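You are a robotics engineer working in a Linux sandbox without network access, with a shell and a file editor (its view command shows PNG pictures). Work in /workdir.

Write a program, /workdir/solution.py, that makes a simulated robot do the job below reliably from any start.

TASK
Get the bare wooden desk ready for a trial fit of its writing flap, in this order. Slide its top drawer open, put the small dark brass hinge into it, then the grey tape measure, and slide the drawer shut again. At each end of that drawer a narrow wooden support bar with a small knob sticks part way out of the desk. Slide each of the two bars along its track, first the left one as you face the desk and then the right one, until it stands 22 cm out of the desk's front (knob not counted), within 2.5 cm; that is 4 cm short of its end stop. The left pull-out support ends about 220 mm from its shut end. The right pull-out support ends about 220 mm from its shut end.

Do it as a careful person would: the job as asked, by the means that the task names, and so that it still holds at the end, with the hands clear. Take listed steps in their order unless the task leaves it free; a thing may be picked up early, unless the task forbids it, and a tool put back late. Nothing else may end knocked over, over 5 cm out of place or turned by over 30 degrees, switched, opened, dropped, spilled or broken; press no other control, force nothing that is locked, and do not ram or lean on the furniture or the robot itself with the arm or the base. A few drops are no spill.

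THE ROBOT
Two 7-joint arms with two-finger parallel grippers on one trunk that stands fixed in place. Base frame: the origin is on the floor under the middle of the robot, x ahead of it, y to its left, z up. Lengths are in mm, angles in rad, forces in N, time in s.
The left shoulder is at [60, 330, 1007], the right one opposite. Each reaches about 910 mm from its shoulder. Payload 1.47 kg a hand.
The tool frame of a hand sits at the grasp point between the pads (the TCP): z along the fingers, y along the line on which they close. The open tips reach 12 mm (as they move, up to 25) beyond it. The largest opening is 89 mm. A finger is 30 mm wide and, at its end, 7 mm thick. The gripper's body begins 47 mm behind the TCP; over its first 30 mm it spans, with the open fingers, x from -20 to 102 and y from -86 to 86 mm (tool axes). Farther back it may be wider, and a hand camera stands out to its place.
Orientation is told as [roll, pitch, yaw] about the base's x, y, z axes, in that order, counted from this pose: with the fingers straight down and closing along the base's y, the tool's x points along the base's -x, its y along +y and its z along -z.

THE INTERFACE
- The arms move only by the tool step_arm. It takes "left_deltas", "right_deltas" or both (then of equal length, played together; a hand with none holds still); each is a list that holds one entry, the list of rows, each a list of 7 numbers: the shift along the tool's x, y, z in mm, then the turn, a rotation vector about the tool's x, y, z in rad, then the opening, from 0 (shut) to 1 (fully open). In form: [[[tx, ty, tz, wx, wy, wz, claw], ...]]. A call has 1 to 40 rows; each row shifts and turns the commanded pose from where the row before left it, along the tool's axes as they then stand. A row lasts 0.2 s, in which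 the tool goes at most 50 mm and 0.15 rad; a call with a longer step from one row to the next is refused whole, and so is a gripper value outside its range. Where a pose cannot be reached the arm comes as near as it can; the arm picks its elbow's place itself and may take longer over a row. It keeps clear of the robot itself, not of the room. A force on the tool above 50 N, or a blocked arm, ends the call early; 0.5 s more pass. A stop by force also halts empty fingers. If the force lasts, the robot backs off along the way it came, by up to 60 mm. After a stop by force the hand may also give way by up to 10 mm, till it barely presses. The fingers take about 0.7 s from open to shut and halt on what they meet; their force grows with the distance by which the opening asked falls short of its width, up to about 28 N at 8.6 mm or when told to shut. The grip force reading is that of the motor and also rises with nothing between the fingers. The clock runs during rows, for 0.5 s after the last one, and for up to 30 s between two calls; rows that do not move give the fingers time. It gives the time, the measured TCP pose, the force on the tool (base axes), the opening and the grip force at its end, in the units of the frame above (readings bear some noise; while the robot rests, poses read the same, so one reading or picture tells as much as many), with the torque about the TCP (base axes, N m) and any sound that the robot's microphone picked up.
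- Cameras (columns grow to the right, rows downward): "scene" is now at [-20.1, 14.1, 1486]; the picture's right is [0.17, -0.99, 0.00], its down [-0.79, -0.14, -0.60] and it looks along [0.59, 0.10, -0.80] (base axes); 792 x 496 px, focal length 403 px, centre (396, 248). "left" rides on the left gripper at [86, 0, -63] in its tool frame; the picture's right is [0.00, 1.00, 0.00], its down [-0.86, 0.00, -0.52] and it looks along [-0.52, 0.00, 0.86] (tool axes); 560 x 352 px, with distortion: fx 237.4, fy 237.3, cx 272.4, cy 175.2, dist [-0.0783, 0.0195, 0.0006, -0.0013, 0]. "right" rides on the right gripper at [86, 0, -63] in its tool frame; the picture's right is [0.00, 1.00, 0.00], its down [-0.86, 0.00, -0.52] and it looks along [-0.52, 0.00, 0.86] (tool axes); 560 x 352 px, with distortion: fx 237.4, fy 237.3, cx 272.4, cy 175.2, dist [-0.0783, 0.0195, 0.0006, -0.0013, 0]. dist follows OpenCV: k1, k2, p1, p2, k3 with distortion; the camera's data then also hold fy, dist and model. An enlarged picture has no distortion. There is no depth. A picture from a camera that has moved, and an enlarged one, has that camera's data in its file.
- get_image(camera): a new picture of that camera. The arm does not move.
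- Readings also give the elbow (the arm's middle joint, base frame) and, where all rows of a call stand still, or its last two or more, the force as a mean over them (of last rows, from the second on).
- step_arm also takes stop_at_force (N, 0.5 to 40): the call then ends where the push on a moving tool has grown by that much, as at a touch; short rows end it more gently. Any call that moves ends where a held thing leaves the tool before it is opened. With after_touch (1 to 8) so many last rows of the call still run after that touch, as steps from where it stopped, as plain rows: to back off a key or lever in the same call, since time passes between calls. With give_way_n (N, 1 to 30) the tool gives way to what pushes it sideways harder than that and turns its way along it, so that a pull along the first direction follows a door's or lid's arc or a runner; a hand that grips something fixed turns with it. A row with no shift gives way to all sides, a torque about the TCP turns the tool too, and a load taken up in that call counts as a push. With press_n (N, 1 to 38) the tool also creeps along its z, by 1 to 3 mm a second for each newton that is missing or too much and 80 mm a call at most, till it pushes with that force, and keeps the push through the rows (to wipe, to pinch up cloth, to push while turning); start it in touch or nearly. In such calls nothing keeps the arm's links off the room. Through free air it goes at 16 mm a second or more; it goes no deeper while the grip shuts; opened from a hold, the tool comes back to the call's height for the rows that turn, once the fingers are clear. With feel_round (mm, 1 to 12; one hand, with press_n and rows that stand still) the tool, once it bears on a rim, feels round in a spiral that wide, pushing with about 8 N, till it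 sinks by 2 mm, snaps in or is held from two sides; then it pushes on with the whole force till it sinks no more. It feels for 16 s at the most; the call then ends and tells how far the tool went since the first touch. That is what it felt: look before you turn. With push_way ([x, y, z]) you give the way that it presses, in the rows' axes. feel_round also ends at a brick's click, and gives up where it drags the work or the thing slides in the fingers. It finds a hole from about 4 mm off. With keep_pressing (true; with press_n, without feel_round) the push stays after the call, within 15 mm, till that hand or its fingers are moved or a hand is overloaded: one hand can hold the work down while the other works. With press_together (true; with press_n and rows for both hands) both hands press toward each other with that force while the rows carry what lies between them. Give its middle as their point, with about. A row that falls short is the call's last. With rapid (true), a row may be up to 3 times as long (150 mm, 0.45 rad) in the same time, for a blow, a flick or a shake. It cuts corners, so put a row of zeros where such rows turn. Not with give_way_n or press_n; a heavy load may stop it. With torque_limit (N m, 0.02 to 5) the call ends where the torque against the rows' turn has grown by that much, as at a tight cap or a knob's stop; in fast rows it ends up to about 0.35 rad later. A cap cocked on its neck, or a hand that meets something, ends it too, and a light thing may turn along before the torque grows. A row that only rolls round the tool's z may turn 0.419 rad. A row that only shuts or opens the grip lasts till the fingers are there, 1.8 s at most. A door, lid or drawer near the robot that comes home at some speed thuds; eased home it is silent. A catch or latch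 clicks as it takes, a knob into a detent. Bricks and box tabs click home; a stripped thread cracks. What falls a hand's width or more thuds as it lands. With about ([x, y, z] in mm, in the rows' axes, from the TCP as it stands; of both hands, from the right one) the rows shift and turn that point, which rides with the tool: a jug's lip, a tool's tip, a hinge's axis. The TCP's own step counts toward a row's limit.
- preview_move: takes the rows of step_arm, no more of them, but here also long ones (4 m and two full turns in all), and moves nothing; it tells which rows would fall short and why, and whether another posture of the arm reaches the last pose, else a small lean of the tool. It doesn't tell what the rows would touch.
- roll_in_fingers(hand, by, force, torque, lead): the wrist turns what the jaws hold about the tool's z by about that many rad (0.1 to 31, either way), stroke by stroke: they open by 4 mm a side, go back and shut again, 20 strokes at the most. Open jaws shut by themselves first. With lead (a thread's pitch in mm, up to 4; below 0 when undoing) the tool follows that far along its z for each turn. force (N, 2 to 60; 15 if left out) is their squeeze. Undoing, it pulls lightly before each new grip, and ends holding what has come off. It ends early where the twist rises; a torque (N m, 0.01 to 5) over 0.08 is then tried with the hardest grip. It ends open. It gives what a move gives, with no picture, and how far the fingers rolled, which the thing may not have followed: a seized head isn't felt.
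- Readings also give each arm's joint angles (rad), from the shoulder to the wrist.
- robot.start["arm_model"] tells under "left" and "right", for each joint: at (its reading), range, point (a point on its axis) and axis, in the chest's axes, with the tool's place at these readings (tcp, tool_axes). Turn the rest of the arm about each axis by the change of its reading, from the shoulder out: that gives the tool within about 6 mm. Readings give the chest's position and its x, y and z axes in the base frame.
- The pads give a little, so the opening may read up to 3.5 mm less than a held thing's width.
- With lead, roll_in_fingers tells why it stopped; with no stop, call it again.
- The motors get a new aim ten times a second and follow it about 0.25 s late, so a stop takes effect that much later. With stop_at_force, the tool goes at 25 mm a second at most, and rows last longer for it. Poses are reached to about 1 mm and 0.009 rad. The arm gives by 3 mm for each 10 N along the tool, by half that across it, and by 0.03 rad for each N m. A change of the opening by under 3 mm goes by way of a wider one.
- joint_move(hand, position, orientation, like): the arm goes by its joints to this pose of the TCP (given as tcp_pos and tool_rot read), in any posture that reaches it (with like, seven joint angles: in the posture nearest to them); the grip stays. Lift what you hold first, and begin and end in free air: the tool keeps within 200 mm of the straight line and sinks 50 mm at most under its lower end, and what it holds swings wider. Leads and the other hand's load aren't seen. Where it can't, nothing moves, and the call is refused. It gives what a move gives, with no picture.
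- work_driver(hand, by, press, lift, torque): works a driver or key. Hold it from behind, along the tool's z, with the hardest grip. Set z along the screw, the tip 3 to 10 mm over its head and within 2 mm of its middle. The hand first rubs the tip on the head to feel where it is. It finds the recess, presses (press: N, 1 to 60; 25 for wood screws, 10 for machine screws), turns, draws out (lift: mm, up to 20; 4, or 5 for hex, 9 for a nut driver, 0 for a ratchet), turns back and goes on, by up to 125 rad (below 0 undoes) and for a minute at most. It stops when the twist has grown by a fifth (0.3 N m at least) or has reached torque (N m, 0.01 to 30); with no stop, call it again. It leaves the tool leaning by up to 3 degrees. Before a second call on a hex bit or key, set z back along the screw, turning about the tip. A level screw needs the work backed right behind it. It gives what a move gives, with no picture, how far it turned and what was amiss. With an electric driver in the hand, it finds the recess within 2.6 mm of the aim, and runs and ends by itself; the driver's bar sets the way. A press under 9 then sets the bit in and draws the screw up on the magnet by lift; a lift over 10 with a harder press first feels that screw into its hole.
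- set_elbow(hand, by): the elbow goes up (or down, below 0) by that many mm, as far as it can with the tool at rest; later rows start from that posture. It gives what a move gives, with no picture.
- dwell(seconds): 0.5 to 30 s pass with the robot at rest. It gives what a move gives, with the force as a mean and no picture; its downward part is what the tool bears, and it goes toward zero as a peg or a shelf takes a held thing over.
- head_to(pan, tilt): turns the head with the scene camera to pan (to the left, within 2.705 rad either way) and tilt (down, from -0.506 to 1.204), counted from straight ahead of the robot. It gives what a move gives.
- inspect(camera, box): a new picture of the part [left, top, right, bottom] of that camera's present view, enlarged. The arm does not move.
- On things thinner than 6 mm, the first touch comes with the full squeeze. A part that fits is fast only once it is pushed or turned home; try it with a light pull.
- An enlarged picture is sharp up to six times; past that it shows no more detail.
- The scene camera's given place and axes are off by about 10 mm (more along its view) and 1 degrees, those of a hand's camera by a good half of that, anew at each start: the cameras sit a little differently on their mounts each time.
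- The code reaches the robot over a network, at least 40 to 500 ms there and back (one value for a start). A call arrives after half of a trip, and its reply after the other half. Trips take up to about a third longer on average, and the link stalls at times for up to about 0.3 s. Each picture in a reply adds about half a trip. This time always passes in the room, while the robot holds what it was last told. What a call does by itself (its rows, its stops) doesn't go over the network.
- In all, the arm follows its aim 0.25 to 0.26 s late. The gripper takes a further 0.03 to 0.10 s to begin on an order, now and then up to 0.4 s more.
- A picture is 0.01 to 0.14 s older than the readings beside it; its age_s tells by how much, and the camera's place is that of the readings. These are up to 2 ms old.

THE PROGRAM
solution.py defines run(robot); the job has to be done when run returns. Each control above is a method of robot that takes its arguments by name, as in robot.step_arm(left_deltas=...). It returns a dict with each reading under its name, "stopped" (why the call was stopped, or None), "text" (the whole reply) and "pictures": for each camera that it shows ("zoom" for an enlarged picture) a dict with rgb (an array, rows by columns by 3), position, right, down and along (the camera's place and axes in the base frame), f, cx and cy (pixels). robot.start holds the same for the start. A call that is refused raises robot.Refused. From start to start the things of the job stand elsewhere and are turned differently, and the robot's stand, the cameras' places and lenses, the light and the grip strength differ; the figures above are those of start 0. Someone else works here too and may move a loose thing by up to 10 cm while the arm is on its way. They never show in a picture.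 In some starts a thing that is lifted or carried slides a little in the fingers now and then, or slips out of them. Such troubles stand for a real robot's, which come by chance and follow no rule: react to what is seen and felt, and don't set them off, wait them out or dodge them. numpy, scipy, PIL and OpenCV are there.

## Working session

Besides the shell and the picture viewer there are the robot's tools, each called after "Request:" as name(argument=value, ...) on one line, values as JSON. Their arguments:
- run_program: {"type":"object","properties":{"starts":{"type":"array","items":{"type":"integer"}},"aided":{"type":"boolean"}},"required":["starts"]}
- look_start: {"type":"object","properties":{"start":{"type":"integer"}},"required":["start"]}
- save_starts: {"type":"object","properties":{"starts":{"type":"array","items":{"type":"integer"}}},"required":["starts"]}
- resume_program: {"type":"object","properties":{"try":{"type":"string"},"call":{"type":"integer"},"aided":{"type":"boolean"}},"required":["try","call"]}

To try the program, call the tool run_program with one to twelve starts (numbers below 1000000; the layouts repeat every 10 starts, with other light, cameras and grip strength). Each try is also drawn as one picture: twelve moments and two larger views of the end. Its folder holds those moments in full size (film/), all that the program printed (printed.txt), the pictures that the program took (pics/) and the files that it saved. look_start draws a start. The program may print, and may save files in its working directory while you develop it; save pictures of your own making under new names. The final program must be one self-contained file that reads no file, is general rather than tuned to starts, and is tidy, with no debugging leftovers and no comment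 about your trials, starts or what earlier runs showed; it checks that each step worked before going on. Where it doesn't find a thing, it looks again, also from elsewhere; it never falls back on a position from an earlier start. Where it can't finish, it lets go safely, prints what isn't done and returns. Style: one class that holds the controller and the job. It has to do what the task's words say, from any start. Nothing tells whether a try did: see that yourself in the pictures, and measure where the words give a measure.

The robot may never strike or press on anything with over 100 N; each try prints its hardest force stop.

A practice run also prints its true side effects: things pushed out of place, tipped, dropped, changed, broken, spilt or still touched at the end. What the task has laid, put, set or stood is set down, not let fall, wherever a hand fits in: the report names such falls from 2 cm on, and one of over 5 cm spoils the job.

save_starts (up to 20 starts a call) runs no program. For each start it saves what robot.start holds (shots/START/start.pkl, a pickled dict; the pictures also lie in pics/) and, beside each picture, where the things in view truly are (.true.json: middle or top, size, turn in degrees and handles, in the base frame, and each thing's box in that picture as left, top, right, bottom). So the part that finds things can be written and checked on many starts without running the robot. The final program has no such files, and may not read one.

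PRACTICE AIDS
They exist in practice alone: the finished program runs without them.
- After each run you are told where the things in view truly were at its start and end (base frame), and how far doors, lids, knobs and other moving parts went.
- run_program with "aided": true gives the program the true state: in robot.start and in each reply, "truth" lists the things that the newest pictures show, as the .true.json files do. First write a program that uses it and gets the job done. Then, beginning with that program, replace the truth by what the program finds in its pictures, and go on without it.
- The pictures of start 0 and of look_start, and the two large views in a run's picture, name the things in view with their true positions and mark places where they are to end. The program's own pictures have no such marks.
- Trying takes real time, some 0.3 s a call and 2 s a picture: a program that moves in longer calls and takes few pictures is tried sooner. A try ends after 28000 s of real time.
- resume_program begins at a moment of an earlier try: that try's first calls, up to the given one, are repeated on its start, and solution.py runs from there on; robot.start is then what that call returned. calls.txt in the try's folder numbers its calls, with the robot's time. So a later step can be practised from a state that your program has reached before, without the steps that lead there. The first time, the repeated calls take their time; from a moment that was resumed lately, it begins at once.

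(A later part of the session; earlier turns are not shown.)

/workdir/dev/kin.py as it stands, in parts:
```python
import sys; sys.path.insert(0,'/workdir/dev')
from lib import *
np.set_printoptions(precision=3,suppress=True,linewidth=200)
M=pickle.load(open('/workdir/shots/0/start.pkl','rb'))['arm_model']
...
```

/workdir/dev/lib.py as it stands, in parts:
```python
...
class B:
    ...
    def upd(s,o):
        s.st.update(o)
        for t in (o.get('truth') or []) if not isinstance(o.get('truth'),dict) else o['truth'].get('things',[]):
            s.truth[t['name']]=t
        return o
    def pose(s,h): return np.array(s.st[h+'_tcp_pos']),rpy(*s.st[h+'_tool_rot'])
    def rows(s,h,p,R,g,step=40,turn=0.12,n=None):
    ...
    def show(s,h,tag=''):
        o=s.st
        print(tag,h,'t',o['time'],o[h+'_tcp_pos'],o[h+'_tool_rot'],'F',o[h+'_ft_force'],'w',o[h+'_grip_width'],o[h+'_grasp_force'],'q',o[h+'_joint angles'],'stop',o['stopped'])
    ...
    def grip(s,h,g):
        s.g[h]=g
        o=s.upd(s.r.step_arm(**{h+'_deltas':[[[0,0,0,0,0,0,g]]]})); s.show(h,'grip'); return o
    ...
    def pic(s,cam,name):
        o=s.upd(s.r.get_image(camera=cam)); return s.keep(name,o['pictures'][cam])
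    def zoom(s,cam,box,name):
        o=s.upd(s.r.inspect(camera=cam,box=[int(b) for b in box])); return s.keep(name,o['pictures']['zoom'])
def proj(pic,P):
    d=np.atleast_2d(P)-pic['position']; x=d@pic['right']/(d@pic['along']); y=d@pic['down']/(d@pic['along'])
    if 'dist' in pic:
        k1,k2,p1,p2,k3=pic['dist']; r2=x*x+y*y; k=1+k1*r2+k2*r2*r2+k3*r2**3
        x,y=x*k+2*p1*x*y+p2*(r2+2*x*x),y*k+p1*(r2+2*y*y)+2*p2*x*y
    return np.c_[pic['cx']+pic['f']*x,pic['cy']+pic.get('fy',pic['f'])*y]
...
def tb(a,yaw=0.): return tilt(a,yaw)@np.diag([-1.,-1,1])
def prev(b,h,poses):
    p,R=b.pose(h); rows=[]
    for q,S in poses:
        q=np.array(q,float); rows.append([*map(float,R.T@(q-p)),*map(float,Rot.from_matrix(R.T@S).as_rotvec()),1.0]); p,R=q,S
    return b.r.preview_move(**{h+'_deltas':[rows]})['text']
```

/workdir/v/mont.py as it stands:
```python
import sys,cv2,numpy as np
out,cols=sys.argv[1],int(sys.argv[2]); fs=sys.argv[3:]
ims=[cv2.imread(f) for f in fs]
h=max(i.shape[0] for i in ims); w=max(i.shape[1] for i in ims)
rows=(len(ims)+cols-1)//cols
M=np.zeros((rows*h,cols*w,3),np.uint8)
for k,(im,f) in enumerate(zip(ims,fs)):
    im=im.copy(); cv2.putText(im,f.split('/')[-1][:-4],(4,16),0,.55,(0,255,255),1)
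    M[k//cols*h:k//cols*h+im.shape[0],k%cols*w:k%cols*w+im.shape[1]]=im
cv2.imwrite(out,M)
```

Request:
run_program(starts=[3])

```text
start 3: the program ran to its end; ended at 24 s after 64 calls; force stops 0; side effects: none; picture: runs/006_start3/film.png
truly, at the start (base frame, mm): top desk drawer middle [761.0, -8.0, 670.0], slid to 0.0 (shut 0.0, open 300.0); brass hinge middle [671.0, 82.0, 762.0], turned 180.0 degrees; tape measure middle [680.0, -8.0, 793.0], turned 180.0 degrees; left pull-out support middle [699.0, 380.0, 686.0], slid to 100.0 (shut 0.0, open 260.0); right pull-out support middle [699.0, -396.0, 686.0], slid to 100.0 (shut 0.0, open 260.0); steel parts dish middle [695.0, 242.0, 781.0], turned 180.0 degrees; dusty shelf board middle [695.0, -208.0, 764.0], turned -89.0 degrees; yellow buffing cloth middle [916.0, -355.0, 1061.0]; small wooden knob middle [869.0, 61.0, 770.0], turned 180.0 degrees; dyed sample board middle [910.0, 262.0, 1067.0], turned -87.0 degrees; small wooden knob middle [889.0, 1.0, 770.0], turned 180.0 degrees; small wooden knob middle [868.0, -59.0, 770.0], turned 180.0 degrees
truly, at the end (base frame, mm): top desk drawer middle [761.0, -8.0, 670.0], slid to 0.0 (shut 0.0, open 300.0); brass hinge middle [671.0, 82.0, 762.0], turned 180.0 degrees; tape measure middle [680.0, -8.0, 793.0], turned 180.0 degrees; left pull-out support middle [699.0, 380.0, 686.0], slid to 100.0 (shut 0.0, open 260.0); right pull-out support middle [699.0, -396.0, 686.0], slid to 100.0 (shut 0.0, open 260.0)
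truly, parts that move: top desk drawer slides from 0 (shut) to 300 (open) mm: 0 at the start, 0 to 0 on the way, 0 at the end; left pull-out support slides from 0 (shut) to 260 (open) mm: 100 at the start, 100 to 100 on the way, 100 at the end; right pull-out support slides from 0 (shut) to 260 (open) mm: 100 at the start, 100 to 100 on the way, 100 at the end
 ->[330, -330, 1050] right t 1.8 [329.4, -330.5, 1050.4] [-0.002, -0.007, -0.002] F [1.1, 0.8, -0.7] w 88.5 0.0 q [1.129, -1.065, -0.651, 2.372, -0.569, 1.703, -2.45] stop None
 ->[330, 330, 1050] left t 4.9 [329.5, 329.7, 1049.6] [0.0, 0.0, 0.0] F [-1.1, -0.3, 0.7] w 88.8 0.0 q [0.15, -0.733, -0.103, 2.419, -0.07, 1.454, -3.061] stop None
 left t 9.9 [329.6, 330.6, 1050.4] [0.0, -0.002, -3.142] F [-0.1, -1.3, 0.6] w 88.8 0.1 q [-0.005, -0.726, 0.003, 2.416, 0.002, 1.454, -0.003] stop None
570 120  | ok | ok
570 200  | ok |  row 6, 7 (row 6: the arm would meet the robot's body; short by 101.0 mm and 0.244 rad; another posture
570 300  |  row 6 (row 6: the arm would meet the robot's body; short by 101.0 mm and 0.105 rad; another posture of |  row 4, 5, 6, 7 (row 4: the arm would meet the robot's body; short by 22.0 mm and 0.0 rad; another post
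570 380  | ok |  row 4, 5, 6, 7 (row 4: the arm would meet the robot's body; short by 17.0 mm and 0.0 rad; another post
570 500  | ok | ok
660 120  | ok | ok
660 200  | ok | ok
660 300  | ok | ok
660 380  | ok | ok
660 500  | ok | ok
750 120  | ok | ok
750 200  | ok | ok
750 300  | ok | ok
750 380  | ok | ok
750 500  | ok | ok
 left t 17.8 [330.2, 330.3, 1049.7] [-0.002, 0.002, -3.138] F [0.3, 1.4, 0.0] w 88.8 0.1 q [0.855, -0.906, -0.543, 2.391, -0.419, 1.58, 0.499] stop None
570 120  | ok | ok
570 200  | ok |  row 6, 7 (row 6: joint 4 at its end (1 is at the shoulder); short by 96.0 mm and 0.244 rad; another po
570 300  |  row 6 (row 6: the arm would meet the robot's body; short by 101.0 mm and 0.105 rad; another posture of |  row 4, 5, 6 (row 4: the arm would meet the robot's body; short by 24.0 mm and 0.0 rad; another posture
570 380  | ok |  row 4, 5, 6 (row 4: the arm would meet the robot's body; short by 24.0 mm and 0.0 rad; another posture
570 500  | ok | ok
660 120  | ok | ok
660 200  | ok | ok
660 300  | ok | ok
660 380  | ok | ok
660 500  | ok | ok
750 120  | ok | ok
750 200  | ok | ok
750 300  | ok | ok
750 380  | ok | ok
750 500  | ok | ok
```

```bash
cd /workdir; cat > dev/aided.py <<'E'
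def tipz(w): return 12+np.sqrt(55**2-(35.465-(89-w)/2)**2)-42.04
SIDE={'left':1,'right':-1}
class A(B):
    def path(s,h,poses,g=None,step=40,tag='',**k):
        if g is not None: s.g[h]=g
        p0,Ra=s.pose(h); rows=[]
        for p,R in poses:
            p=np.array(p,float); w=Rot.from_matrix(Ra.T@R).as_rotvec()
            n=max(1,int(np.ceil(np.linalg.norm(p-p0)/step)),int(np.ceil(np.linalg.norm(w)/.12)))
            for i in range(n):
                Ri=Ra@Rot.from_rotvec(w*i/n).as_matrix()
                rows.append([*map(float,Ri.T@(p-p0)/n),*map(float,w/n),float(s.g[h])])
            p0,Ra=p,R
        for i in range(0,len(rows),40):
            o=s.upd(s.r.step_arm(**{h+'_deltas':[rows[i:i+40]]},**k))
            if o['stopped']: break
        s.show(h,tag+' ->%s'%np.round(p,1).tolist())
        if 'sound' in o['text'] or 'hear' in o['text']: print('   TEXT',[l for l in o['text'].split('\n') if 'sound' in l or 'hear' in l])
        return o
    def ready(s,h): return (np.array([330,330.*SIDE[h],1050]),tb(0))
    def parked(s,h): return (np.array([210,570.*SIDE[h],1050]),tb(0))
    def park(s,h): s.path(h,[s.ready(h),s.parked(h)],g=1,tag='park')
    def at(s,u,v,z): return s.o+[u,v,z]
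    def thing(s,n):
        t=s.truth[n]; print('   ',n,t['centre'],t.get('yaw'),t.get('tilt'),'t',s.st['time']); return t
    def overview(s,name):
        p=s.pic('scene',name); u,v=proj(p,s.at(20,0,720))[0]; w=p['f']*.6
        s.zoom('scene',[max(0,u-w),max(0,v-w*.626),min(792,u+w),min(496,v+w*.626)],name+'z')
    def drawer(s,opening):
        h,kv=s.dh,s.dv; R=tb(45); D=s.D; u0=0 if opening else -D
        s.path(h,[s.ready(h),(s.at(u0-30,kv,880),tb(20)),(s.at(u0-(90 if opening else 50),kv,760),R)],g=1); s.pic(h,'knob%d'%opening)
        s.path(h,[(s.at(u0-45,kv,693),R)],g=.7);  s.pic(h,'knobn%d'%opening)
        s.path(h,[(s.at(u0-15,kv,693),R)],step=5,stop_at_force=3,tag='touch')
        p,_=s.pose(h); s.path(h,[(p+[-5,0,0],R)]); s.grip(h,0)
        p,_=s.pose(h)
        if opening: s.home=p; s.path(h,[(p+[-D,0,0],R)],step=15,give_way_n=6,tag='pull')
        else:
            s.path(h,[(s.home+[-15,0,0],R)],step=15,give_way_n=6,tag='push')
            s.path(h,[(s.home+[8,0,0],R)],step=3,stop_at_force=12,tag='home')
        s.grip(h,.7); p,_=s.pose(h)
        s.path(h,[(p+[-20,0,40],R),(p+[-20,0,180],tb(15))],tag='away'); s.park(h)
    def item(s,name,key,slot):
        for attempt in range(3):
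            s.overview(f'{key}{attempt}_sc'); t=s.thing(name); c=np.array(t['centre']); h='left' if c[1]>0 else 'right'
            def centre():
                t=s.thing(name); c=np.array(t['centre']); y=np.radians(t['yaw'])
                if key=='h': c=c-10*np.array([np.cos(y),np.sin(y),0])
                return c,(t['yaw']+90)%180-90
            c,yaw=centre()
            def grasp(c,yaw,a,up=0):
                R=tb(a,yaw)
                if key=='t': return c+[0,0,7+up]-R@[0,0,6],R
                p=c-R@[-9*min(1,a/15),0,tipz(50)]; p[2]=760+up-(R@[-15,0,tipz(66)])[2]; return p,R
            for a in (10,20,30,40):
                g=grasp(c,yaw,a)
                if 'every' in prev(s,h,[s.ready(h),grasp(c,yaw,a,110),(g[0]+[20,0,0],g[1])]): break
            print('tilt',a,h)
            s.path(h,[s.ready(h),grasp(c,yaw,a,110)],g=1); s.pic(h,f'{key}{attempt}_a'); c,yaw=centre()
            s.path(h,[grasp(c,yaw,a,75)],g=1); s.pic(h,f'{key}{attempt}_b'); c,yaw=centre()
            s.path(h,[grasp(c,yaw,a,15 if key=='h' else 55)],g=66/89); s.pic(h,f'{key}{attempt}_c'); c,yaw=centre()
            g=grasp(c,yaw,a); R=g[1]
            if key=='h':
                s.path(h,[grasp(c,yaw,a,8)]); s.path(h,[grasp(c,yaw,a,-6)],step=2,stop_at_force=3,tag='touch')
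                s.path(h,[(s.pose(h)[0]+[0,0,2],R)],g=54/89)
            else: s.path(h,[g],step=15)
            s.grip(h,0); p,_=s.pose(h); s.pic(h,f'{key}{attempt}_g')
            up=35
            o=s.path(h,[(p+[0,0,up],R)],step=12,tag='lift'); s.pic(h,f'{key}{attempt}_l'); s.thing(name)
            R=tb(a); u=-(102*np.cos(np.radians(a))-60*np.sin(np.radians(a))+22)
            q=s.at(u,slot,p[2]+up)
            if not o['stopped']: o=s.path(h,[(q,R),(q+[0,0,-118-up+10],R)],step=25,tag='carry'); s.pic(h,f'{key}{attempt}_d'); s.thing(name)
            if o['stopped'] or s.st[h+'_grip_width']<15:
                print('LOST',o['text']); p,R=s.pose(h); s.path(h,[(np.r_[p[:2],900],R)],g=1); s.park(h); continue
            s.path(h,[(q+[0,0,-118-up-10],R)],step=2,stop_at_force=3,tag='down')
            s.grip(h,(s.st[h+'_grip_width']+20)/89); s.path(h,[(q+[0,0,20],R)],step=25); s.pic(h,f'{key}{attempt}_e'); s.thing(name)
            s.park(h); return
    def bar(s,h):
        v=388*SIDE[h]; R=tb(25); n=h+' pull-out support'
        s.path(h,[s.ready(h),(s.at(-190,v,900),tb(15))],g=1); s.pic(h,'bar_'+h+'_a')
        out=s.truth[n]['now']
        s.path(h,[(s.at(-out-60,v,790),R)]); s.pic(h,'bar_'+h+'_b')
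        s.path(h,[(s.at(-out-40,v,730),R),(s.at(-out-28,v,700),R)],g=.55,step=20); s.grip(h,0); p,_=s.pose(h); s.pic(h,'bar_'+h+'_g')
        s.path(h,[(p+[out-220,0,0],R)],step=12,give_way_n=6,tag='pull'); s.grip(h,.55); p,_=s.pose(h)
        s.path(h,[(p+[-12,0,50],R),(p+[0,0,150],tb(15))],g=.55); s.grip(h,1); s.pic(h,'bar_'+h+'_e'); print('now',s.truth[n]['now']); s.park(h)
def run(robot):
    s=A(robot)
    m=np.array(s.truth['top desk drawer']['handles']).mean(0); s.o=np.array([m[0]+20,m[1],0])
    for h in SIDE:
        p,R=s.pose(h); s.path(h,[(np.array([340,SIDE[h]*max(SIDE[h]*p[1],200),1050]),R)])
        s.upd(robot.joint_move(hand=h,position=s.parked(h)[0].tolist(),orientation=[0,0,np.pi],like=[-.5,-.78,-.33,2.4,-.23,1.5,-.7])); s.show(h,'jm')
    s.upd(robot.head_to(pan=0.,tilt=.85)); s.pic('scene','first')
    s.upd(robot.head_to(pan=float(np.arctan2(m[1],m[0])),tilt=.85)); s.overview('ov')
    s.dv=min((210,-210),key=lambda v:abs(m[1]+v)); s.dh='left' if m[1]+s.dv>0 else 'right'; s.D=220
    s.drawer(True)
    s.item('brass hinge','h',110); s.item('tape measure','t',0)
    s.overview('in')
    s.drawer(False)
    s.overview('shut')
    s.bar('left'); s.bar('right'); s.overview('end')
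E
cat dev/lib.py dev/aided.py > solution.py
```

```text
(no output)
```

Request:
run_program(starts=[3], aided=true)

```text
start 3: the program ran to its end; ended at 162 s after 111 calls; force stops 0; side effects: none; picture: runs/007_start3/film.png
truly, at the start (base frame, mm): top desk drawer middle [761.0, -8.0, 670.0], slid to 0.0 (shut 0.0, open 300.0); brass hinge middle [671.0, 82.0, 762.0], turned 180.0 degrees; tape measure middle [680.0, -8.0, 793.0], turned 180.0 degrees; left pull-out support middle [699.0, 380.0, 686.0], slid to 100.0 (shut 0.0, open 260.0); right pull-out support middle [699.0, -396.0, 686.0], slid to 100.0 (shut 0.0, open 260.0); steel parts dish middle [695.0, 242.0, 781.0], turned 180.0 degrees; dusty shelf board middle [695.0, -208.0, 764.0], turned -89.0 degrees; yellow buffing cloth middle [916.0, -355.0, 1061.0]; small wooden knob middle [869.0, 61.0, 770.0], turned 180.0 degrees; dyed sample board middle [910.0, 262.0, 1067.0], turned -87.0 degrees; small wooden knob middle [889.0, 1.0, 770.0], turned 180.0 degrees; small wooden knob middle [868.0, -59.0, 770.0], turned 180.0 degrees
truly, at the end (base frame, mm): top desk drawer middle [761.0, -8.0, 670.0], slid to 0.0 (shut 0.0, open 300.0); left pull-out support middle [580.0, 380.0, 686.0], slid to 218.7 (shut 0.0, open 260.0); right pull-out support middle [579.0, -396.0, 686.0], slid to 219.8 (shut 0.0, open 260.0); dusty shelf board middle [695.0, -208.0, 764.0], turned -89.0 degrees
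truly, parts that move: top desk drawer slides from 0 (shut) to 300 (open) mm: 0 at the start, 0 to 217.9 on the way, 0 at the end; left pull-out support slides from 0 (shut) to 260 (open) mm: 100 at the start, 100 to 218.7 on the way, 218.7 at the end; right pull-out support slides from 0 (shut) to 260 (open) mm: 100 at the start, 100 to 219.8 on the way, 219.8 at the end; second desk drawer slides from 0 (shut) to 300 (open) mm: 0 at the start, 0 to 0 on the way, 0 at the end; third desk drawer slides from 0 (shut) to 300 (open) mm: 0 at the start, 0 to 0 on the way, 0 at the end
22, 0.44, -0.237, 2.398, 2.534, 0.154, -2.489] stop None
pull ->[339.4, 379.6, 701.0] left t 135.4 [340.6, 379.7, 701.3] [-0.002, 0.436, -3.14] F [1.7, 4.3, 0.2] w 17.2 27.4 q [0.387, 0.243, -0.464, 2.777, 2.737, 0.316, -2.765] stop None
grip left t 137.2 [340.6, 379.7, 701.4] [-0.002, 0.435, -3.14] F [0.2, 0.7, -0.4] w 48.7 0.1 q [0.387, 0.243, -0.464, 2.777, 2.735, 0.314, -2.763] stop None
 ->[340.6, 379.7, 851.4] left t 138.8 [338.1, 378.4, 851.8] [0.0, 0.26, 3.137] F [0.5, -0.2, -0.5] w 48.7 0.1 q [1.019, -0.414, -0.965, 2.613, 2.492, -0.599, -2.585] stop None
grip left t 140.2 [338.7, 378.6, 851.7] [0.0, 0.258, 3.137] F [0.2, 0.1, 0.0] w 88.6 0.0 q [1.026, -0.41, -0.97, 2.609, 2.494, -0.597, -2.587] stop None
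now 218.7
park ->[210.0, 570.0, 1050.0] left t 143.9 [218.6, 553.8, 1048.7] [-0.002, 0.004, -3.136] F [0.2, 0.0, 0.3] w 88.6 0.0 q [0.869, -0.92, -0.967, 2.1, 2.423, -1.653, -3.061] stop None
 ->[398.0, -396.0, 900.0] right t 147.2 [398.5, -395.4, 900.6] [-0.003, 0.258, 3.138] F [-0.2, 0.6, -0.3] w 88.4 0.1 q [-0.192, -0.518, -0.023, 2.806, 0.079, 0.602, -0.269] stop None
 ->[428.0, -396.0, 790.0] right t 149.5 [428.5, -396.2, 789.2] [0.002, 0.443, -3.14] F [1.0, -0.4, 0.4] w 88.4 0.0 q [1.422, -0.155, -1.569, 2.913, 0.358, -0.225, -0.55] stop None
 ->[460.0, -396.0, 700.0] right t 151.7 [459.1, -396.2, 699.2] [0.004, 0.435, -3.136] F [0.1, -0.5, -0.2] w 48.5 0.1 q [2.323, -0.62, -2.443, 2.7, 0.504, -0.557, -0.803] stop None
grip right t 153.0 [459.1, -396.0, 699.5] [0.004, 0.435, -3.136] F [0.0, 1.4, 0.3] w 17.8 28.4 q [2.321, -0.62, -2.442, 2.702, 0.504, -0.559, -0.803] stop None
pull ->[339.1, -396.0, 699.5] right t 156.0 [339.2, -395.8, 699.5] [0.002, 0.436, 3.142] F [1.9, 2.4, 0.4] w 17.8 28.5 q [2.037, -0.675, -2.405, 3.051, 0.271, -0.855, -0.792] stop None
grip right t 157.3 [339.3, -396.4, 700.1] [0.002, 0.436, 3.14] F [0.2, 0.0, 0.3] w 48.6 0.0 q [2.033, -0.67, -2.403, 3.053, 0.271, -0.85, -0.791] stop None
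 ->[339.3, -396.4, 850.1] right t 158.4 [329.0, -396.5, 736.1] [-0.001, 0.434, 3.138] F [0.2, 0.5, 0.1] w 48.6 0.0 q [1.799, -0.374, -2.162, 3.161, 0.199, -0.646, -0.639] stop None
grip right t 159.7 [329.3, -396.5, 736.1] [-0.004, 0.436, 3.138] F [-0.4, 0.0, -0.3] w 88.7 0.1 q [1.798, -0.375, -2.164, 3.161, 0.195, -0.646, -0.641] stop None
now 219.8
park ->[210.0, -570.0, 1050.0] right t 160.9 [329.3, -396.5, 736.1] [-0.004, 0.436, 3.138] F [0.2, 0.5, -0.4] w 88.7 0.0 q [1.798, -0.375, -2.164, 3.161, 0.197, -0.646, -0.641] stop None
```

```bash
cd /workdir/runs/007_start3; sed -E 's/ q \[/ [/; s/stop stopped in row/STOP/; s/stop None//' printed.txt | cut -c1-185 | head -75 | grep -vE "^    (brass|tape)"; python3 - <<'E'
import cv2
for k in ('first','ovz','inz'):
    cv2.imwrite(f'{k}r.png',cv2.resize(cv2.imread(f'{k}.png'),(560,352),interpolation=cv2.INTER_AREA))
E
python3 ../../v/mont.py ../../v/b.png 3 firstr.png ovzr.png inzr.png knob1.png knobn1.png knob0.png h0_[ace].png t0_[ace].png bar_left_[abg].png
```

```text
 ->[340.0, 200.0, 1050.0] left t 2.0 [338.8, 199.8, 1051.0] [0.0, -0.003, 0.0] F [-0.2, 0.4, 0.3] w 88.8 0.0 [0.127, -0.611, 0.23, 2.33, 0.133, 1.407, -2.847] 
jm left t 5.2 [209.7, 570.1, 1050.0] [0.0, 0.0, -3.14] F [0.7, 0.7, -0.3] w 88.8 0.1 [-0.485, -0.742, -0.367, 2.382, -0.246, 1.47, -0.735] 
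 ->[340.0, -307.8, 1050.0] right t 7.1 [340.7, -308.2, 1049.0] [-0.001, -0.007, -0.002] F [-0.1, -0.8, 0.2] w 88.5 0.0 [1.19, -1.011, -0.672, 2.354, -0.562, 1.662, -2.409] 
jm right t 9.9 [210.0, -570.2, 1049.8] [-0.001, 0.004, 3.136] F [0.7, 0.1, 0.6] w 88.5 0.0 [-0.487, -0.742, -0.368, 2.382, -0.243, 1.47, -0.735] 
 ->[498.0, 202.0, 760.0] left t 18.3 [497.7, 202.2, 760.5] [0.007, 0.782, -3.137] F [-0.1, 0.1, 0.8] w 88.8 0.0 [-0.183, 0.309, 0.482, 2.499, -2.508, 0.506, 2.672] 
 ->[543.0, 202.0, 693.0] left t 19.9 [542.5, 202.5, 693.6] [0.002, 0.791, -3.14] F [0.1, 0.3, 0.0] w 62.2 0.1 [-0.175, 0.623, 0.436, 2.309, -2.609, 0.637, 2.651] 
touch ->[573.0, 202.0, 693.0] left t 22.2 [562.9, 202.5, 692.4] [-0.011, 0.782, 3.135] F [-0.6, -0.1, -0.9] w 62.2 0.4 [-0.169, 0.658, 0.422, 2.234, -2.578, 0.597, 2.594] STOP 6 (left h
 ->[557.9, 202.5, 692.4] left t 23.1 [558.5, 201.2, 693.1] [0.002, 0.791, -3.138] F [0.6, 0.1, 0.0] w 62.2 0.0 [-0.176, 0.653, 0.433, 2.255, -2.599, 0.614, 2.62] 
grip left t 24.9 [558.3, 201.7, 693.0] [0.002, 0.791, -3.14] F [-0.8, 1.4, 0.9] w 32.1 28.2 [-0.176, 0.653, 0.433, 2.255, -2.597, 0.616, 2.62] 
pull ->[338.3, 201.7, 693.0] left t 28.6 [340.5, 201.7, 693.2] [0.005, 0.787, -3.13] F [3.6, 0.4, -0.1] w 32.1 28.0 [-0.117, 0.426, 0.665, 2.894, -2.489, 1.009, 2.937] 
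grip left t 29.9 [337.7, 201.9, 692.7] [-0.003, 0.786, -3.137] F [0.8, -0.1, 0.3] w 62.9 0.0 [-0.112, 0.426, 0.67, 2.897, -2.477, 1.012, 2.932] 
away ->[317.7, 201.9, 872.7] left t 32.2 [317.2, 201.1, 873.2] [0.004, 0.258, 3.14] F [-0.1, 0.5, -0.6] w 62.9 0.0 [-0.935, -0.696, 1.093, 2.581, -2.299, -0.819, 2.7] 
park ->[210.0, 570.0, 1050.0] left t 35.5 [209.3, 570.3, 1051.9] [0.0, 0.006, -3.14] F [-0.3, -0.3, 0.2] w 88.8 0.1 [-1.524, -0.171, 0.431, 1.963, -3.063, -1.332, 2.028] 
tilt 40 left
 ->[673.4, 82.0, 894.6] left t 42.2 [674.1, 83.7, 892.6] [-0.002, 0.693, -3.142] F [0.2, -0.6, 0.0] w 88.8 0.1 [-2.028, -1.08, 1.833, 1.358, -1.977, -0.761, 2.936] 
 ->[673.4, 82.0, 859.6] left t 43.5 [673.0, 80.8, 858.5] [-0.002, 0.7, -3.141] F [-0.4, -0.3, -0.2] w 88.8 0.1 [-2.023, -1.089, 1.899, 1.415, -1.953, -0.672, 2.899] 
 ->[673.4, 82.0, 799.6] left t 45.7 [673.3, 81.8, 798.4] [-0.003, 0.698, -3.141] F [0.1, 0.6, -0.1] w 65.7 0.1 [-2.053, -1.112, 2.021, 1.482, -1.874, -0.534, 2.8] 
 ->[673.4, 82.0, 792.6] left t 46.9 [673.6, 82.3, 792.6] [-0.003, 0.7, -3.142] F [0.3, -0.1, 0.6] w 65.7 0.1 [-2.058, -1.114, 2.035, 1.487, -1.862, -0.52, 2.784] 
touch ->[673.4, 82.0, 778.6] left t 49.0 [673.5, 81.5, 784.8] [-0.002, 0.698, 3.135] F [0.0, 0.2, 0.3] w 65.7 0.1 [-2.066, -1.11, 2.059, 1.501, -1.836, -0.499, 2.742] STOP 7 (left hand)
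 ->[673.5, 81.5, 786.8] left t 50.4 [673.4, 82.3, 786.9] [0.011, 0.698, -3.133] F [0.3, -0.4, -0.4] w 53.6 0.0 [-2.066, -1.105, 2.056, 1.506, -1.833, -0.503, 2.745] 
grip left t 52.0 [673.7, 81.8, 787.4] [0.011, 0.7, -3.133] F [0.5, 0.8, 2.4] w 50.0 27.3 [-2.065, -1.107, 2.054, 1.504, -1.833, -0.503, 2.749] 
lift ->[673.7, 81.8, 822.4] left t 53.8 [673.5, 82.2, 822.0] [-0.002, 0.691, -3.142] F [-0.9, 0.5, -0.3] w 50.0 27.4 [-2.035, -1.121, 1.948, 1.452, -1.885, -0.614, 2.834] 
carry ->[526.4, 102.0, 679.4] left t 57.2 [527.3, 102.7, 677.6] [-0.002, 0.701, -3.142] F [-0.1, -0.3, -0.2] w 50.0 27.3 [-2.264, -0.719, 2.772, 2.073, -2.398, 0.255, 3.03] 
down ->[526.4, 102.0, 659.4] left t 59.5 [526.9, 101.7, 670.5] [-0.004, 0.7, 3.14] F [-0.3, -0.2, 0.1] w 50.0 27.4 [-2.272, -0.738, 2.784, 2.063, -2.405, 0.264, 3.04] STOP 6 (left hand)
grip left t 60.6 [527.0, 101.7, 670.4] [-0.004, 0.7, 3.14] F [1.3, -0.8, 0.7] w 70.3 0.1 [-2.272, -0.738, 2.784, 2.063, -2.405, 0.264, 3.04] 
 ->[526.4, 102.0, 842.4] left t 62.9 [525.9, 101.8, 842.6] [0.002, 0.695, 3.14] F [1.1, -1.2, -0.1] w 70.3 0.0 [-1.494, -0.714, 1.766, 2.239, -1.67, -0.344, 2.372] 
park ->[210.0, 570.0, 1050.0] left t 67.3 [210.4, 572.3, 1048.6] [0.002, 0.005, 3.14] F [-0.3, -0.6, 0.4] w 88.8 0.0 [-1.712, -0.18, 0.59, 1.965, -3.033, -1.326, 1.984] 
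tilt 10 right
 ->[679.0, -8.0, 915.9] right t 72.8 [680.0, -8.5, 915.5] [0.0, 0.169, 3.136] F [1.0, 0.3, -0.4] w 88.5 0.1 [0.192, 0.812, 0.527, 1.134, -0.506, 1.161, 0.731] 
 ->[679.0, -8.0, 880.9] right t 74.8 [678.8, -8.0, 880.5] [0.0, 0.18, -3.136] F [0.1, 0.7, 0.4] w 88.5 0.0 [0.185, 0.824, 0.51, 1.216, -0.525, 1.061, 0.75] 
 ->[679.0, -8.0, 860.9] right t 77.3 [679.1, -8.5, 861.1] [0.002, 0.174, 3.138] F [0.8, 0.5, 0.4] w 65.8 0.1 [0.19, 0.848, 0.496, 1.229, -0.532, 1.031, 0.766] 
 ->[679.0, -8.0, 805.9] right t 79.2 [678.4, -7.2, 806.1] [0.004, 0.173, -3.136] F [-0.6, 0.5, 0.9] w 65.8 0.1 [0.204, 0.916, 0.459, 1.265, -0.56, 0.927, 0.785] 
grip right t 81.0 [678.5, -7.1, 806.2] [0.002, 0.175, -3.136] F [1.2, 0.1, 0.3] w 32.2 27.8 [0.204, 0.916, 0.459, 1.265, -0.56, 0.927, 0.785] 
lift ->[678.5, -7.1, 841.2] right t 82.7 [678.1, -8.0, 840.7] [0.002, 0.176, 3.14] F [0.3, -0.5, -2.5] w 32.2 27.7 [0.178, 0.874, 0.508, 1.251, -0.567, 0.995, 0.789] 
carry ->[476.0, -8.0, 698.2] right t 86.8 [476.6, -5.7, 699.5] [0.0, 0.171, 3.14] F [0.2, 0.1, -2.7] w 32.2 27.5 [0.278, 0.668, 0.374, 2.056, -0.838, 0.436, 1.328] 
down ->[476.0, -8.0, 678.2] right t 89.3 [476.3, -7.0, 688.8] [0.001, 0.171, 3.14] F [-0.8, -1.5, -1.8] w 32.2 28.1 [0.295, 0.693, 0.351, 2.047, -0.859, 0.417, 1.346] STOP 7 (right hand
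grip right t 90.4 [476.1, -7.2, 689.2] [-0.002, 0.178, -3.136] F [-0.5, 0.0, -0.6] w 52.7 0.1 [0.298, 0.689, 0.344, 2.054, -0.871, 0.407, 1.351] 
 ->[476.0, -8.0, 861.2] right t 92.7 [475.5, -9.0, 860.8] [-0.004, 0.173, 3.138] F [-0.1, 0.9, 0.2] w 52.7 0.0 [0.084, 0.288, 0.63, 2.103, -0.429, 0.71, 1.0] 
park ->[210.0, -570.0, 1050.0] right t 97.3 [210.6, -569.8, 1049.8] [0.0, 0.001, -3.138] F [0.1, 0.5, -1.0] w 88.4 0.1 [-0.358, -0.777, -0.447, 2.375, -0.307, 1.494, -0.667] 
 ->[318.0, 202.0, 760.0] left t 101.6 [328.6, 202.1, 824.0] [-0.003, 0.548, 3.136] F [-0.1, -0.8, -0.3] w 88.8 0.2 [-0.754, -0.84, 1.063, 2.957, -1.637, -0.532, 2.149] 
 ->[323.0, 202.0, 693.0] left t 104.4 [324.6, 202.8, 692.0] [0.011, 0.788, -3.129] F [0.0, -0.7, 0.7] w 62.0 0.0 [-0.265, 0.489, 0.796, 2.941, -2.496, 1.098, 2.894] 
touch ->[353.0, 202.0, 693.0] left t 106.8 [345.3, 201.8, 693.1] [-0.006, 0.787, 3.142] F [-0.8, 0.0, 0.0] w 62.0 0.1 [-0.283, 0.485, 0.773, 2.892, -2.51, 1.052, 2.848] STOP 6 (left han
 ->[340.3, 201.8, 693.1] left t 107.7 [340.0, 201.9, 692.9] [-0.005, 0.787, 3.131] F [0.1, -0.3, 1.1] w 62.0 0.0 [-0.279, 0.483, 0.777, 2.906, -2.515, 1.061, 2.855] 
grip left t 109.5 [340.2, 202.0, 692.9] [-0.004, 0.787, 3.131] F [0.0, 0.8, 0.3] w 32.3 28.1 [-0.279, 0.483, 0.777, 2.906, -2.517, 1.061, 2.855] 
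push ->[543.3, 201.7, 693.0] left t 113.0 [541.6, 201.8, 692.9] [0.0, 0.777, 3.135] F [-3.9, 1.3, 1.8] w 32.3 28.0 [-0.347, 0.677, 0.59, 2.32, -2.585, 0.675, 2.519] 
home ->[566.3, 201.7, 693.0] left t 115.7 [557.9, 201.7, 692.9] [0.009, 0.782, -3.138] F [-0.7, 0.0, 0.2] w 32.3 28.3 [-0.347, 0.705, 0.585, 2.267, -2.578, 0.658, 2.496] STOP 9 (left ha
   TEXT ['heard: thud']
grip left t 116.8 [557.9, 201.9, 693.9] [0.009, 0.791, -3.138] F [0.4, 0.6, -0.4] w 61.8 0.1 [-0.349, 0.703, 0.588, 2.274, -2.587, 0.668, 2.505] 
away ->[537.9, 201.9, 873.9] left t 119.0 [537.8, 202.3, 873.7] [0.004, 0.264, -3.138] F [-0.7, 0.3, -0.4] w 61.8 0.2 [-0.761, 0.14, 1.035, 2.328, -0.379, 0.513, 0.565] 
park ->[210.0, 570.0, 1050.0] left t 122.7 [209.3, 568.4, 1051.4] [0.006, 0.0, -3.14] F [-0.2, 1.7, -0.2] w 88.8 0.2 [-0.77, -0.693, -0.175, 2.384, -0.108, 1.447, -0.888] 
 ->[398.0, 380.0, 900.0] left t 126.7 [398.0, 382.0, 897.4] [-0.009, 0.257, 3.136] F [-0.5, -0.6, 0.1] w 88.8 0.0 [-0.565, -0.564, 0.436, 2.805, 0.445, 0.642, -0.494] 
 ->[428.0, 380.0, 790.0] left t 128.9 [429.1, 380.2, 789.2] [0.002, 0.44, -3.138] F [0.7, -0.6, 0.0] w 88.8 0.0 [-0.04, 0.052, 0.115, 2.635, 1.976, -0.04, -1.908] 
 ->[460.0, 380.0, 700.0] left t 131.1 [459.8, 379.1, 700.9] [0.002, 0.44, -3.14] F [0.5, -0.3, 0.0] w 48.6 0.0 [0.22, 0.44, -0.236, 2.398, 2.532, 0.154, -2.487] 
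grip left t 132.4 [459.4, 379.6, 701.0] [0.002, 0.44, -3.138] F [0.2, 1.9, 0.1] w 17.2 28.3 [0.222, 0.44, -0.237, 2.398, 2.534, 0.154, -2.489] 
pull ->[339.4, 379.6, 701.0] left t 135.4 [340.6, 379.7, 701.3] [-0.002, 0.436, -3.14] F [1.7, 4.3, 0.2] w 17.2 27.4 [0.387, 0.243, -0.464, 2.777, 2.737, 0.316, -2.765] 
grip left t 137.2 [340.6, 379.7, 701.4] [-0.002, 0.435, -3.14] F [0.2, 0.7, -0.4] w 48.7 0.1 [0.387, 0.243, -0.464, 2.777, 2.735, 0.314, -2.763] 
 ->[340.6, 379.7, 851.4] left t 138.8 [338.1, 378.4, 851.8] [0.0, 0.26, 3.137] F [0.5, -0.2, -0.5] w 48.7 0.1 [1.019, -0.414, -0.965, 2.613, 2.492, -0.599, -2.585] 
grip left t 140.2 [338.7, 378.6, 851.7] [0.0, 0.258, 3.137] F [0.2, 0.1, 0.0] w 88.6 0.0 [1.026, -0.41, -0.97, 2.609, 2.494, -0.597, -2.587] 
now 218.7
```

View /workdir/v/b.png

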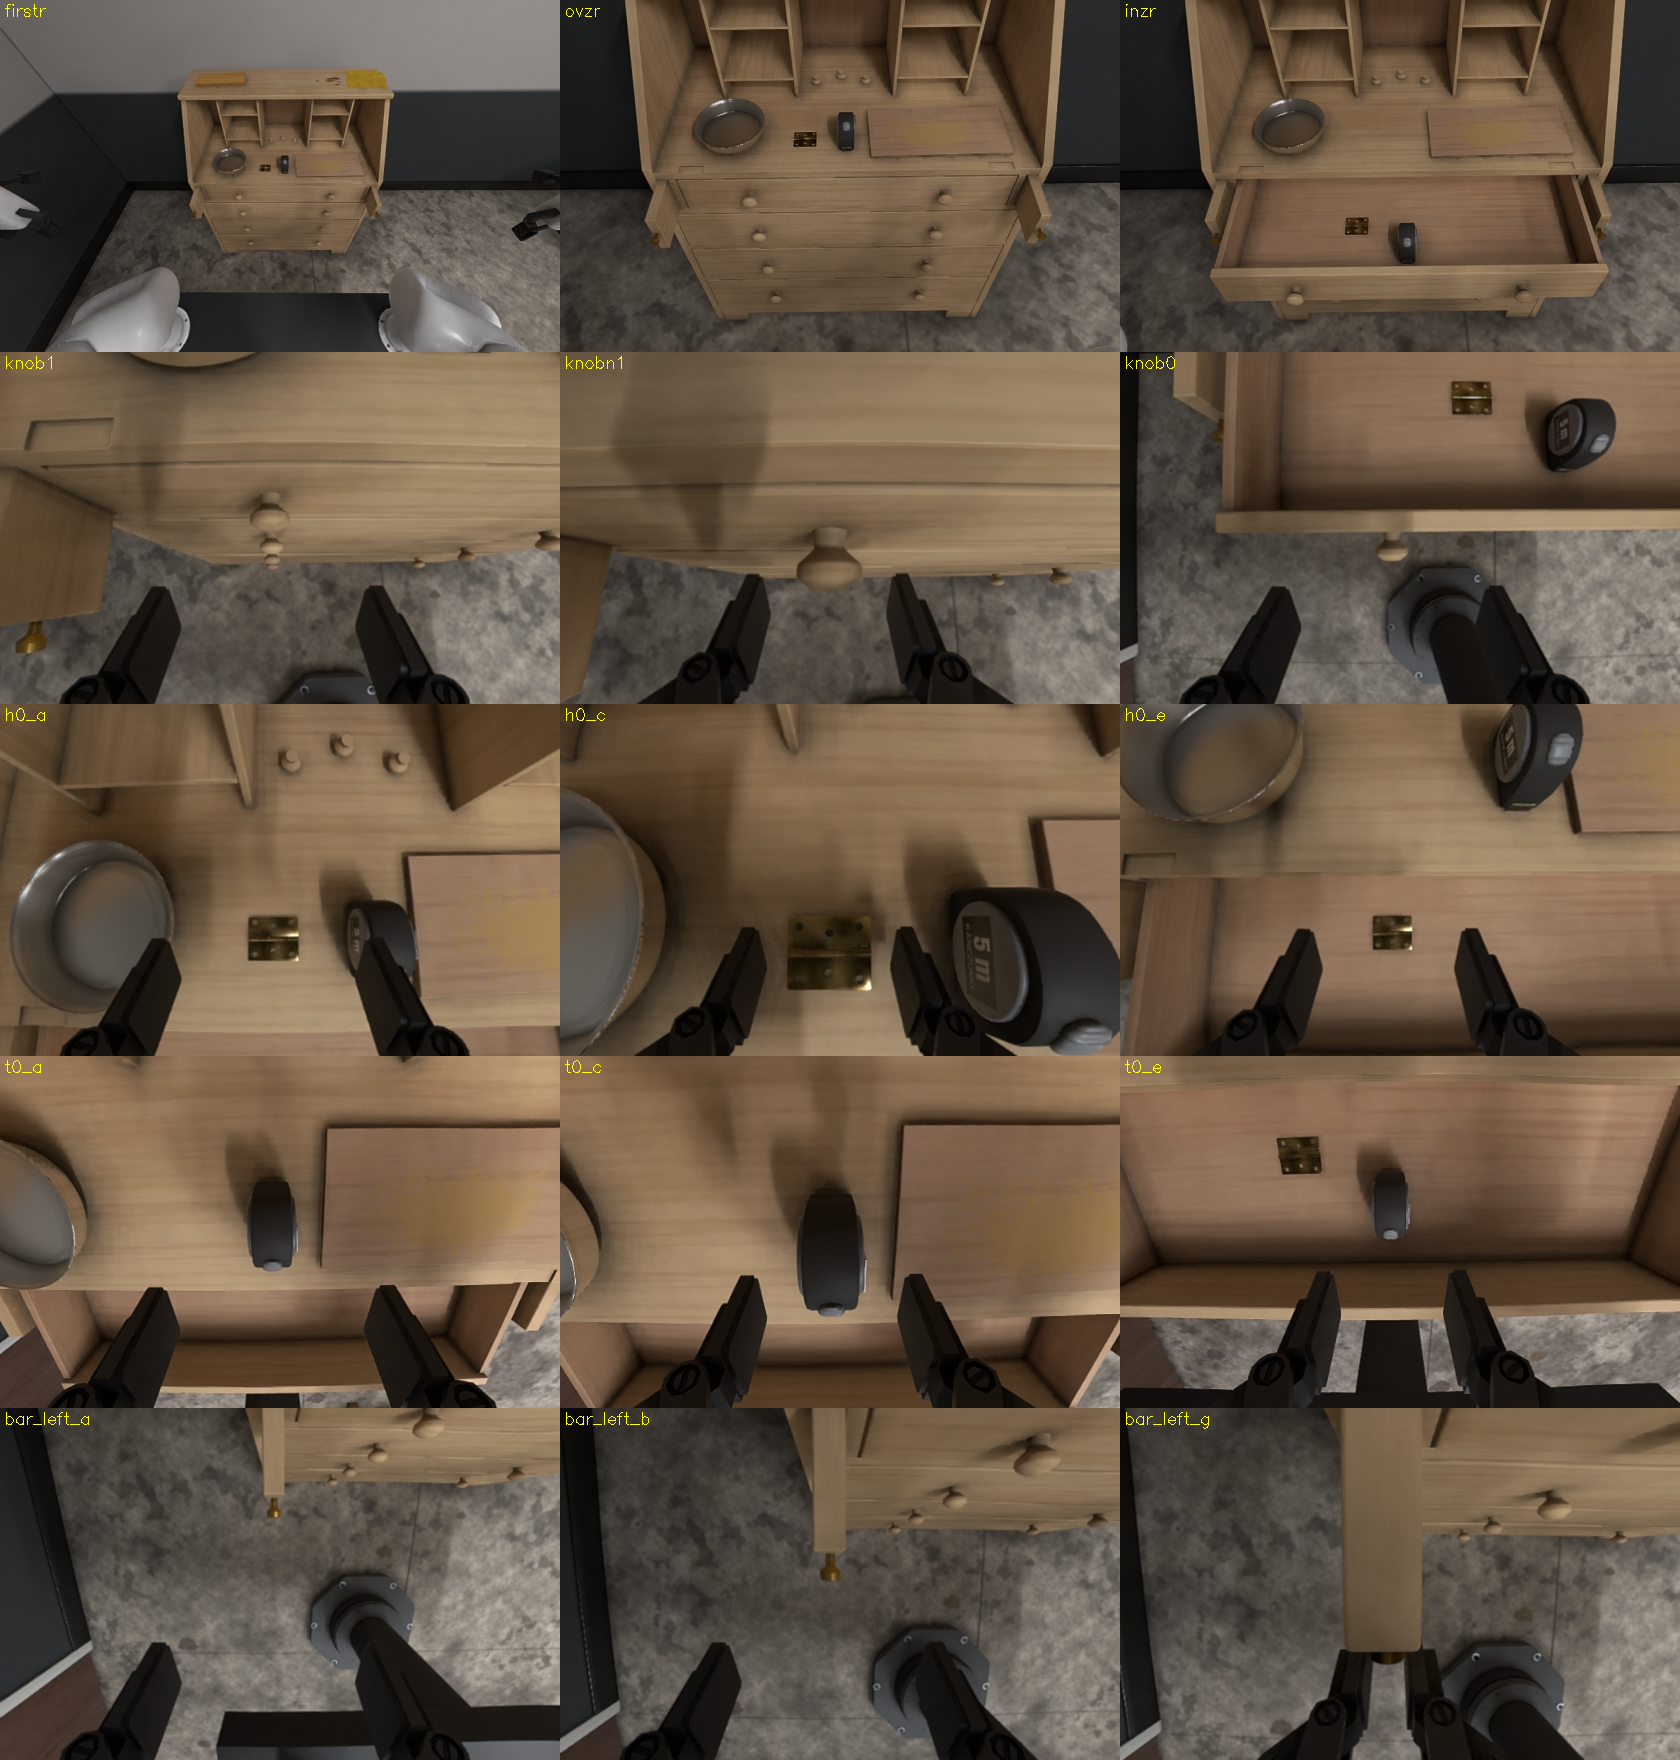

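```bash
cd /workdir; python3 - <<'E'
s=open('dev/aided.py').read()
s=s.replace("def park(s,h): s.path(h,[s.ready(h),s.parked(h)],g=1,tag='park')","""def park(s,h):
        s.path(h,[s.ready(h)],g=1,tag='ready')
        s.upd(s.r.joint_move(hand=h,position=s.parked(h)[0].tolist(),orientation=[0,0,np.pi],like=[-.5,-.78,-.33,2.4,-.23,1.5,-.7])); s.show(h,'jm')""")
s=s.replace("""s.path(h,[s.ready(h),(s.at(u0-30,kv,880),tb(20)),(s.at(u0-(90 if opening else 50),kv,760),R)],g=1); s.pic(h,'knob%d'%opening)
        s.path(h,[(s.at(u0-45,kv,693),R)],g=.7);  s.pic(h,'knobn%d'%opening)""",
"""if opening:
            s.path(h,[s.ready(h),(s.at(-60,kv,900),tb(15)),(s.at(-55,kv,860),tb(20))],g=1); s.pic(h,'knob_a')
            s.path(h,[(s.at(-45,kv,770),tb(35))],g=1); s.pic(h,'knob_b')
        else:
            s.path(h,[s.ready(h),(s.at(u0-35,kv,860),tb(10))],g=1); s.pic(h,'knob_c')
        s.path(h,[(s.at(u0-45,kv,715),R),(s.at(u0-40,kv,693),R)],g=.7)""")
s=s.replace("s.path(h,[(s.home+[-15,0,0],R)],step=15,give_way_n=6,tag='push')","s.path(h,[(s.home+[-8,0,0],R)],step=15,give_way_n=6,tag='push')").replace("step=3,stop_at_force=12","step=1,stop_at_force=12")
s=s.replace("[(p+[-20,0,40],R),(p+[-20,0,180],tb(15))]","[(p+[-15,0,25],R),(p+[-15,0,170],tb(10))]")
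s=s.replace("R=tb(25); n=h","R=tb(15); n=h").replace("[(p+[-12,0,50],R),(p+[0,0,150],tb(15))]","[(p+[-6,0,40],R),(p+[0,0,150],tb(5))]")
s=s.replace("s.D=220","s.D=205").replace("s.at(-190,v,900),tb(15))],g=1)","s.at(-170,v,880),tb(15))],g=1)")
s=s.replace("def run(robot):","import sys\ndef run(robot):\n    sys.stdout=open('log.txt','w',buffering=1)")
open('dev/aided.py','w').write(s)
E
cat dev/lib.py dev/aided.py > solution.py
```

```text
(no output)
```

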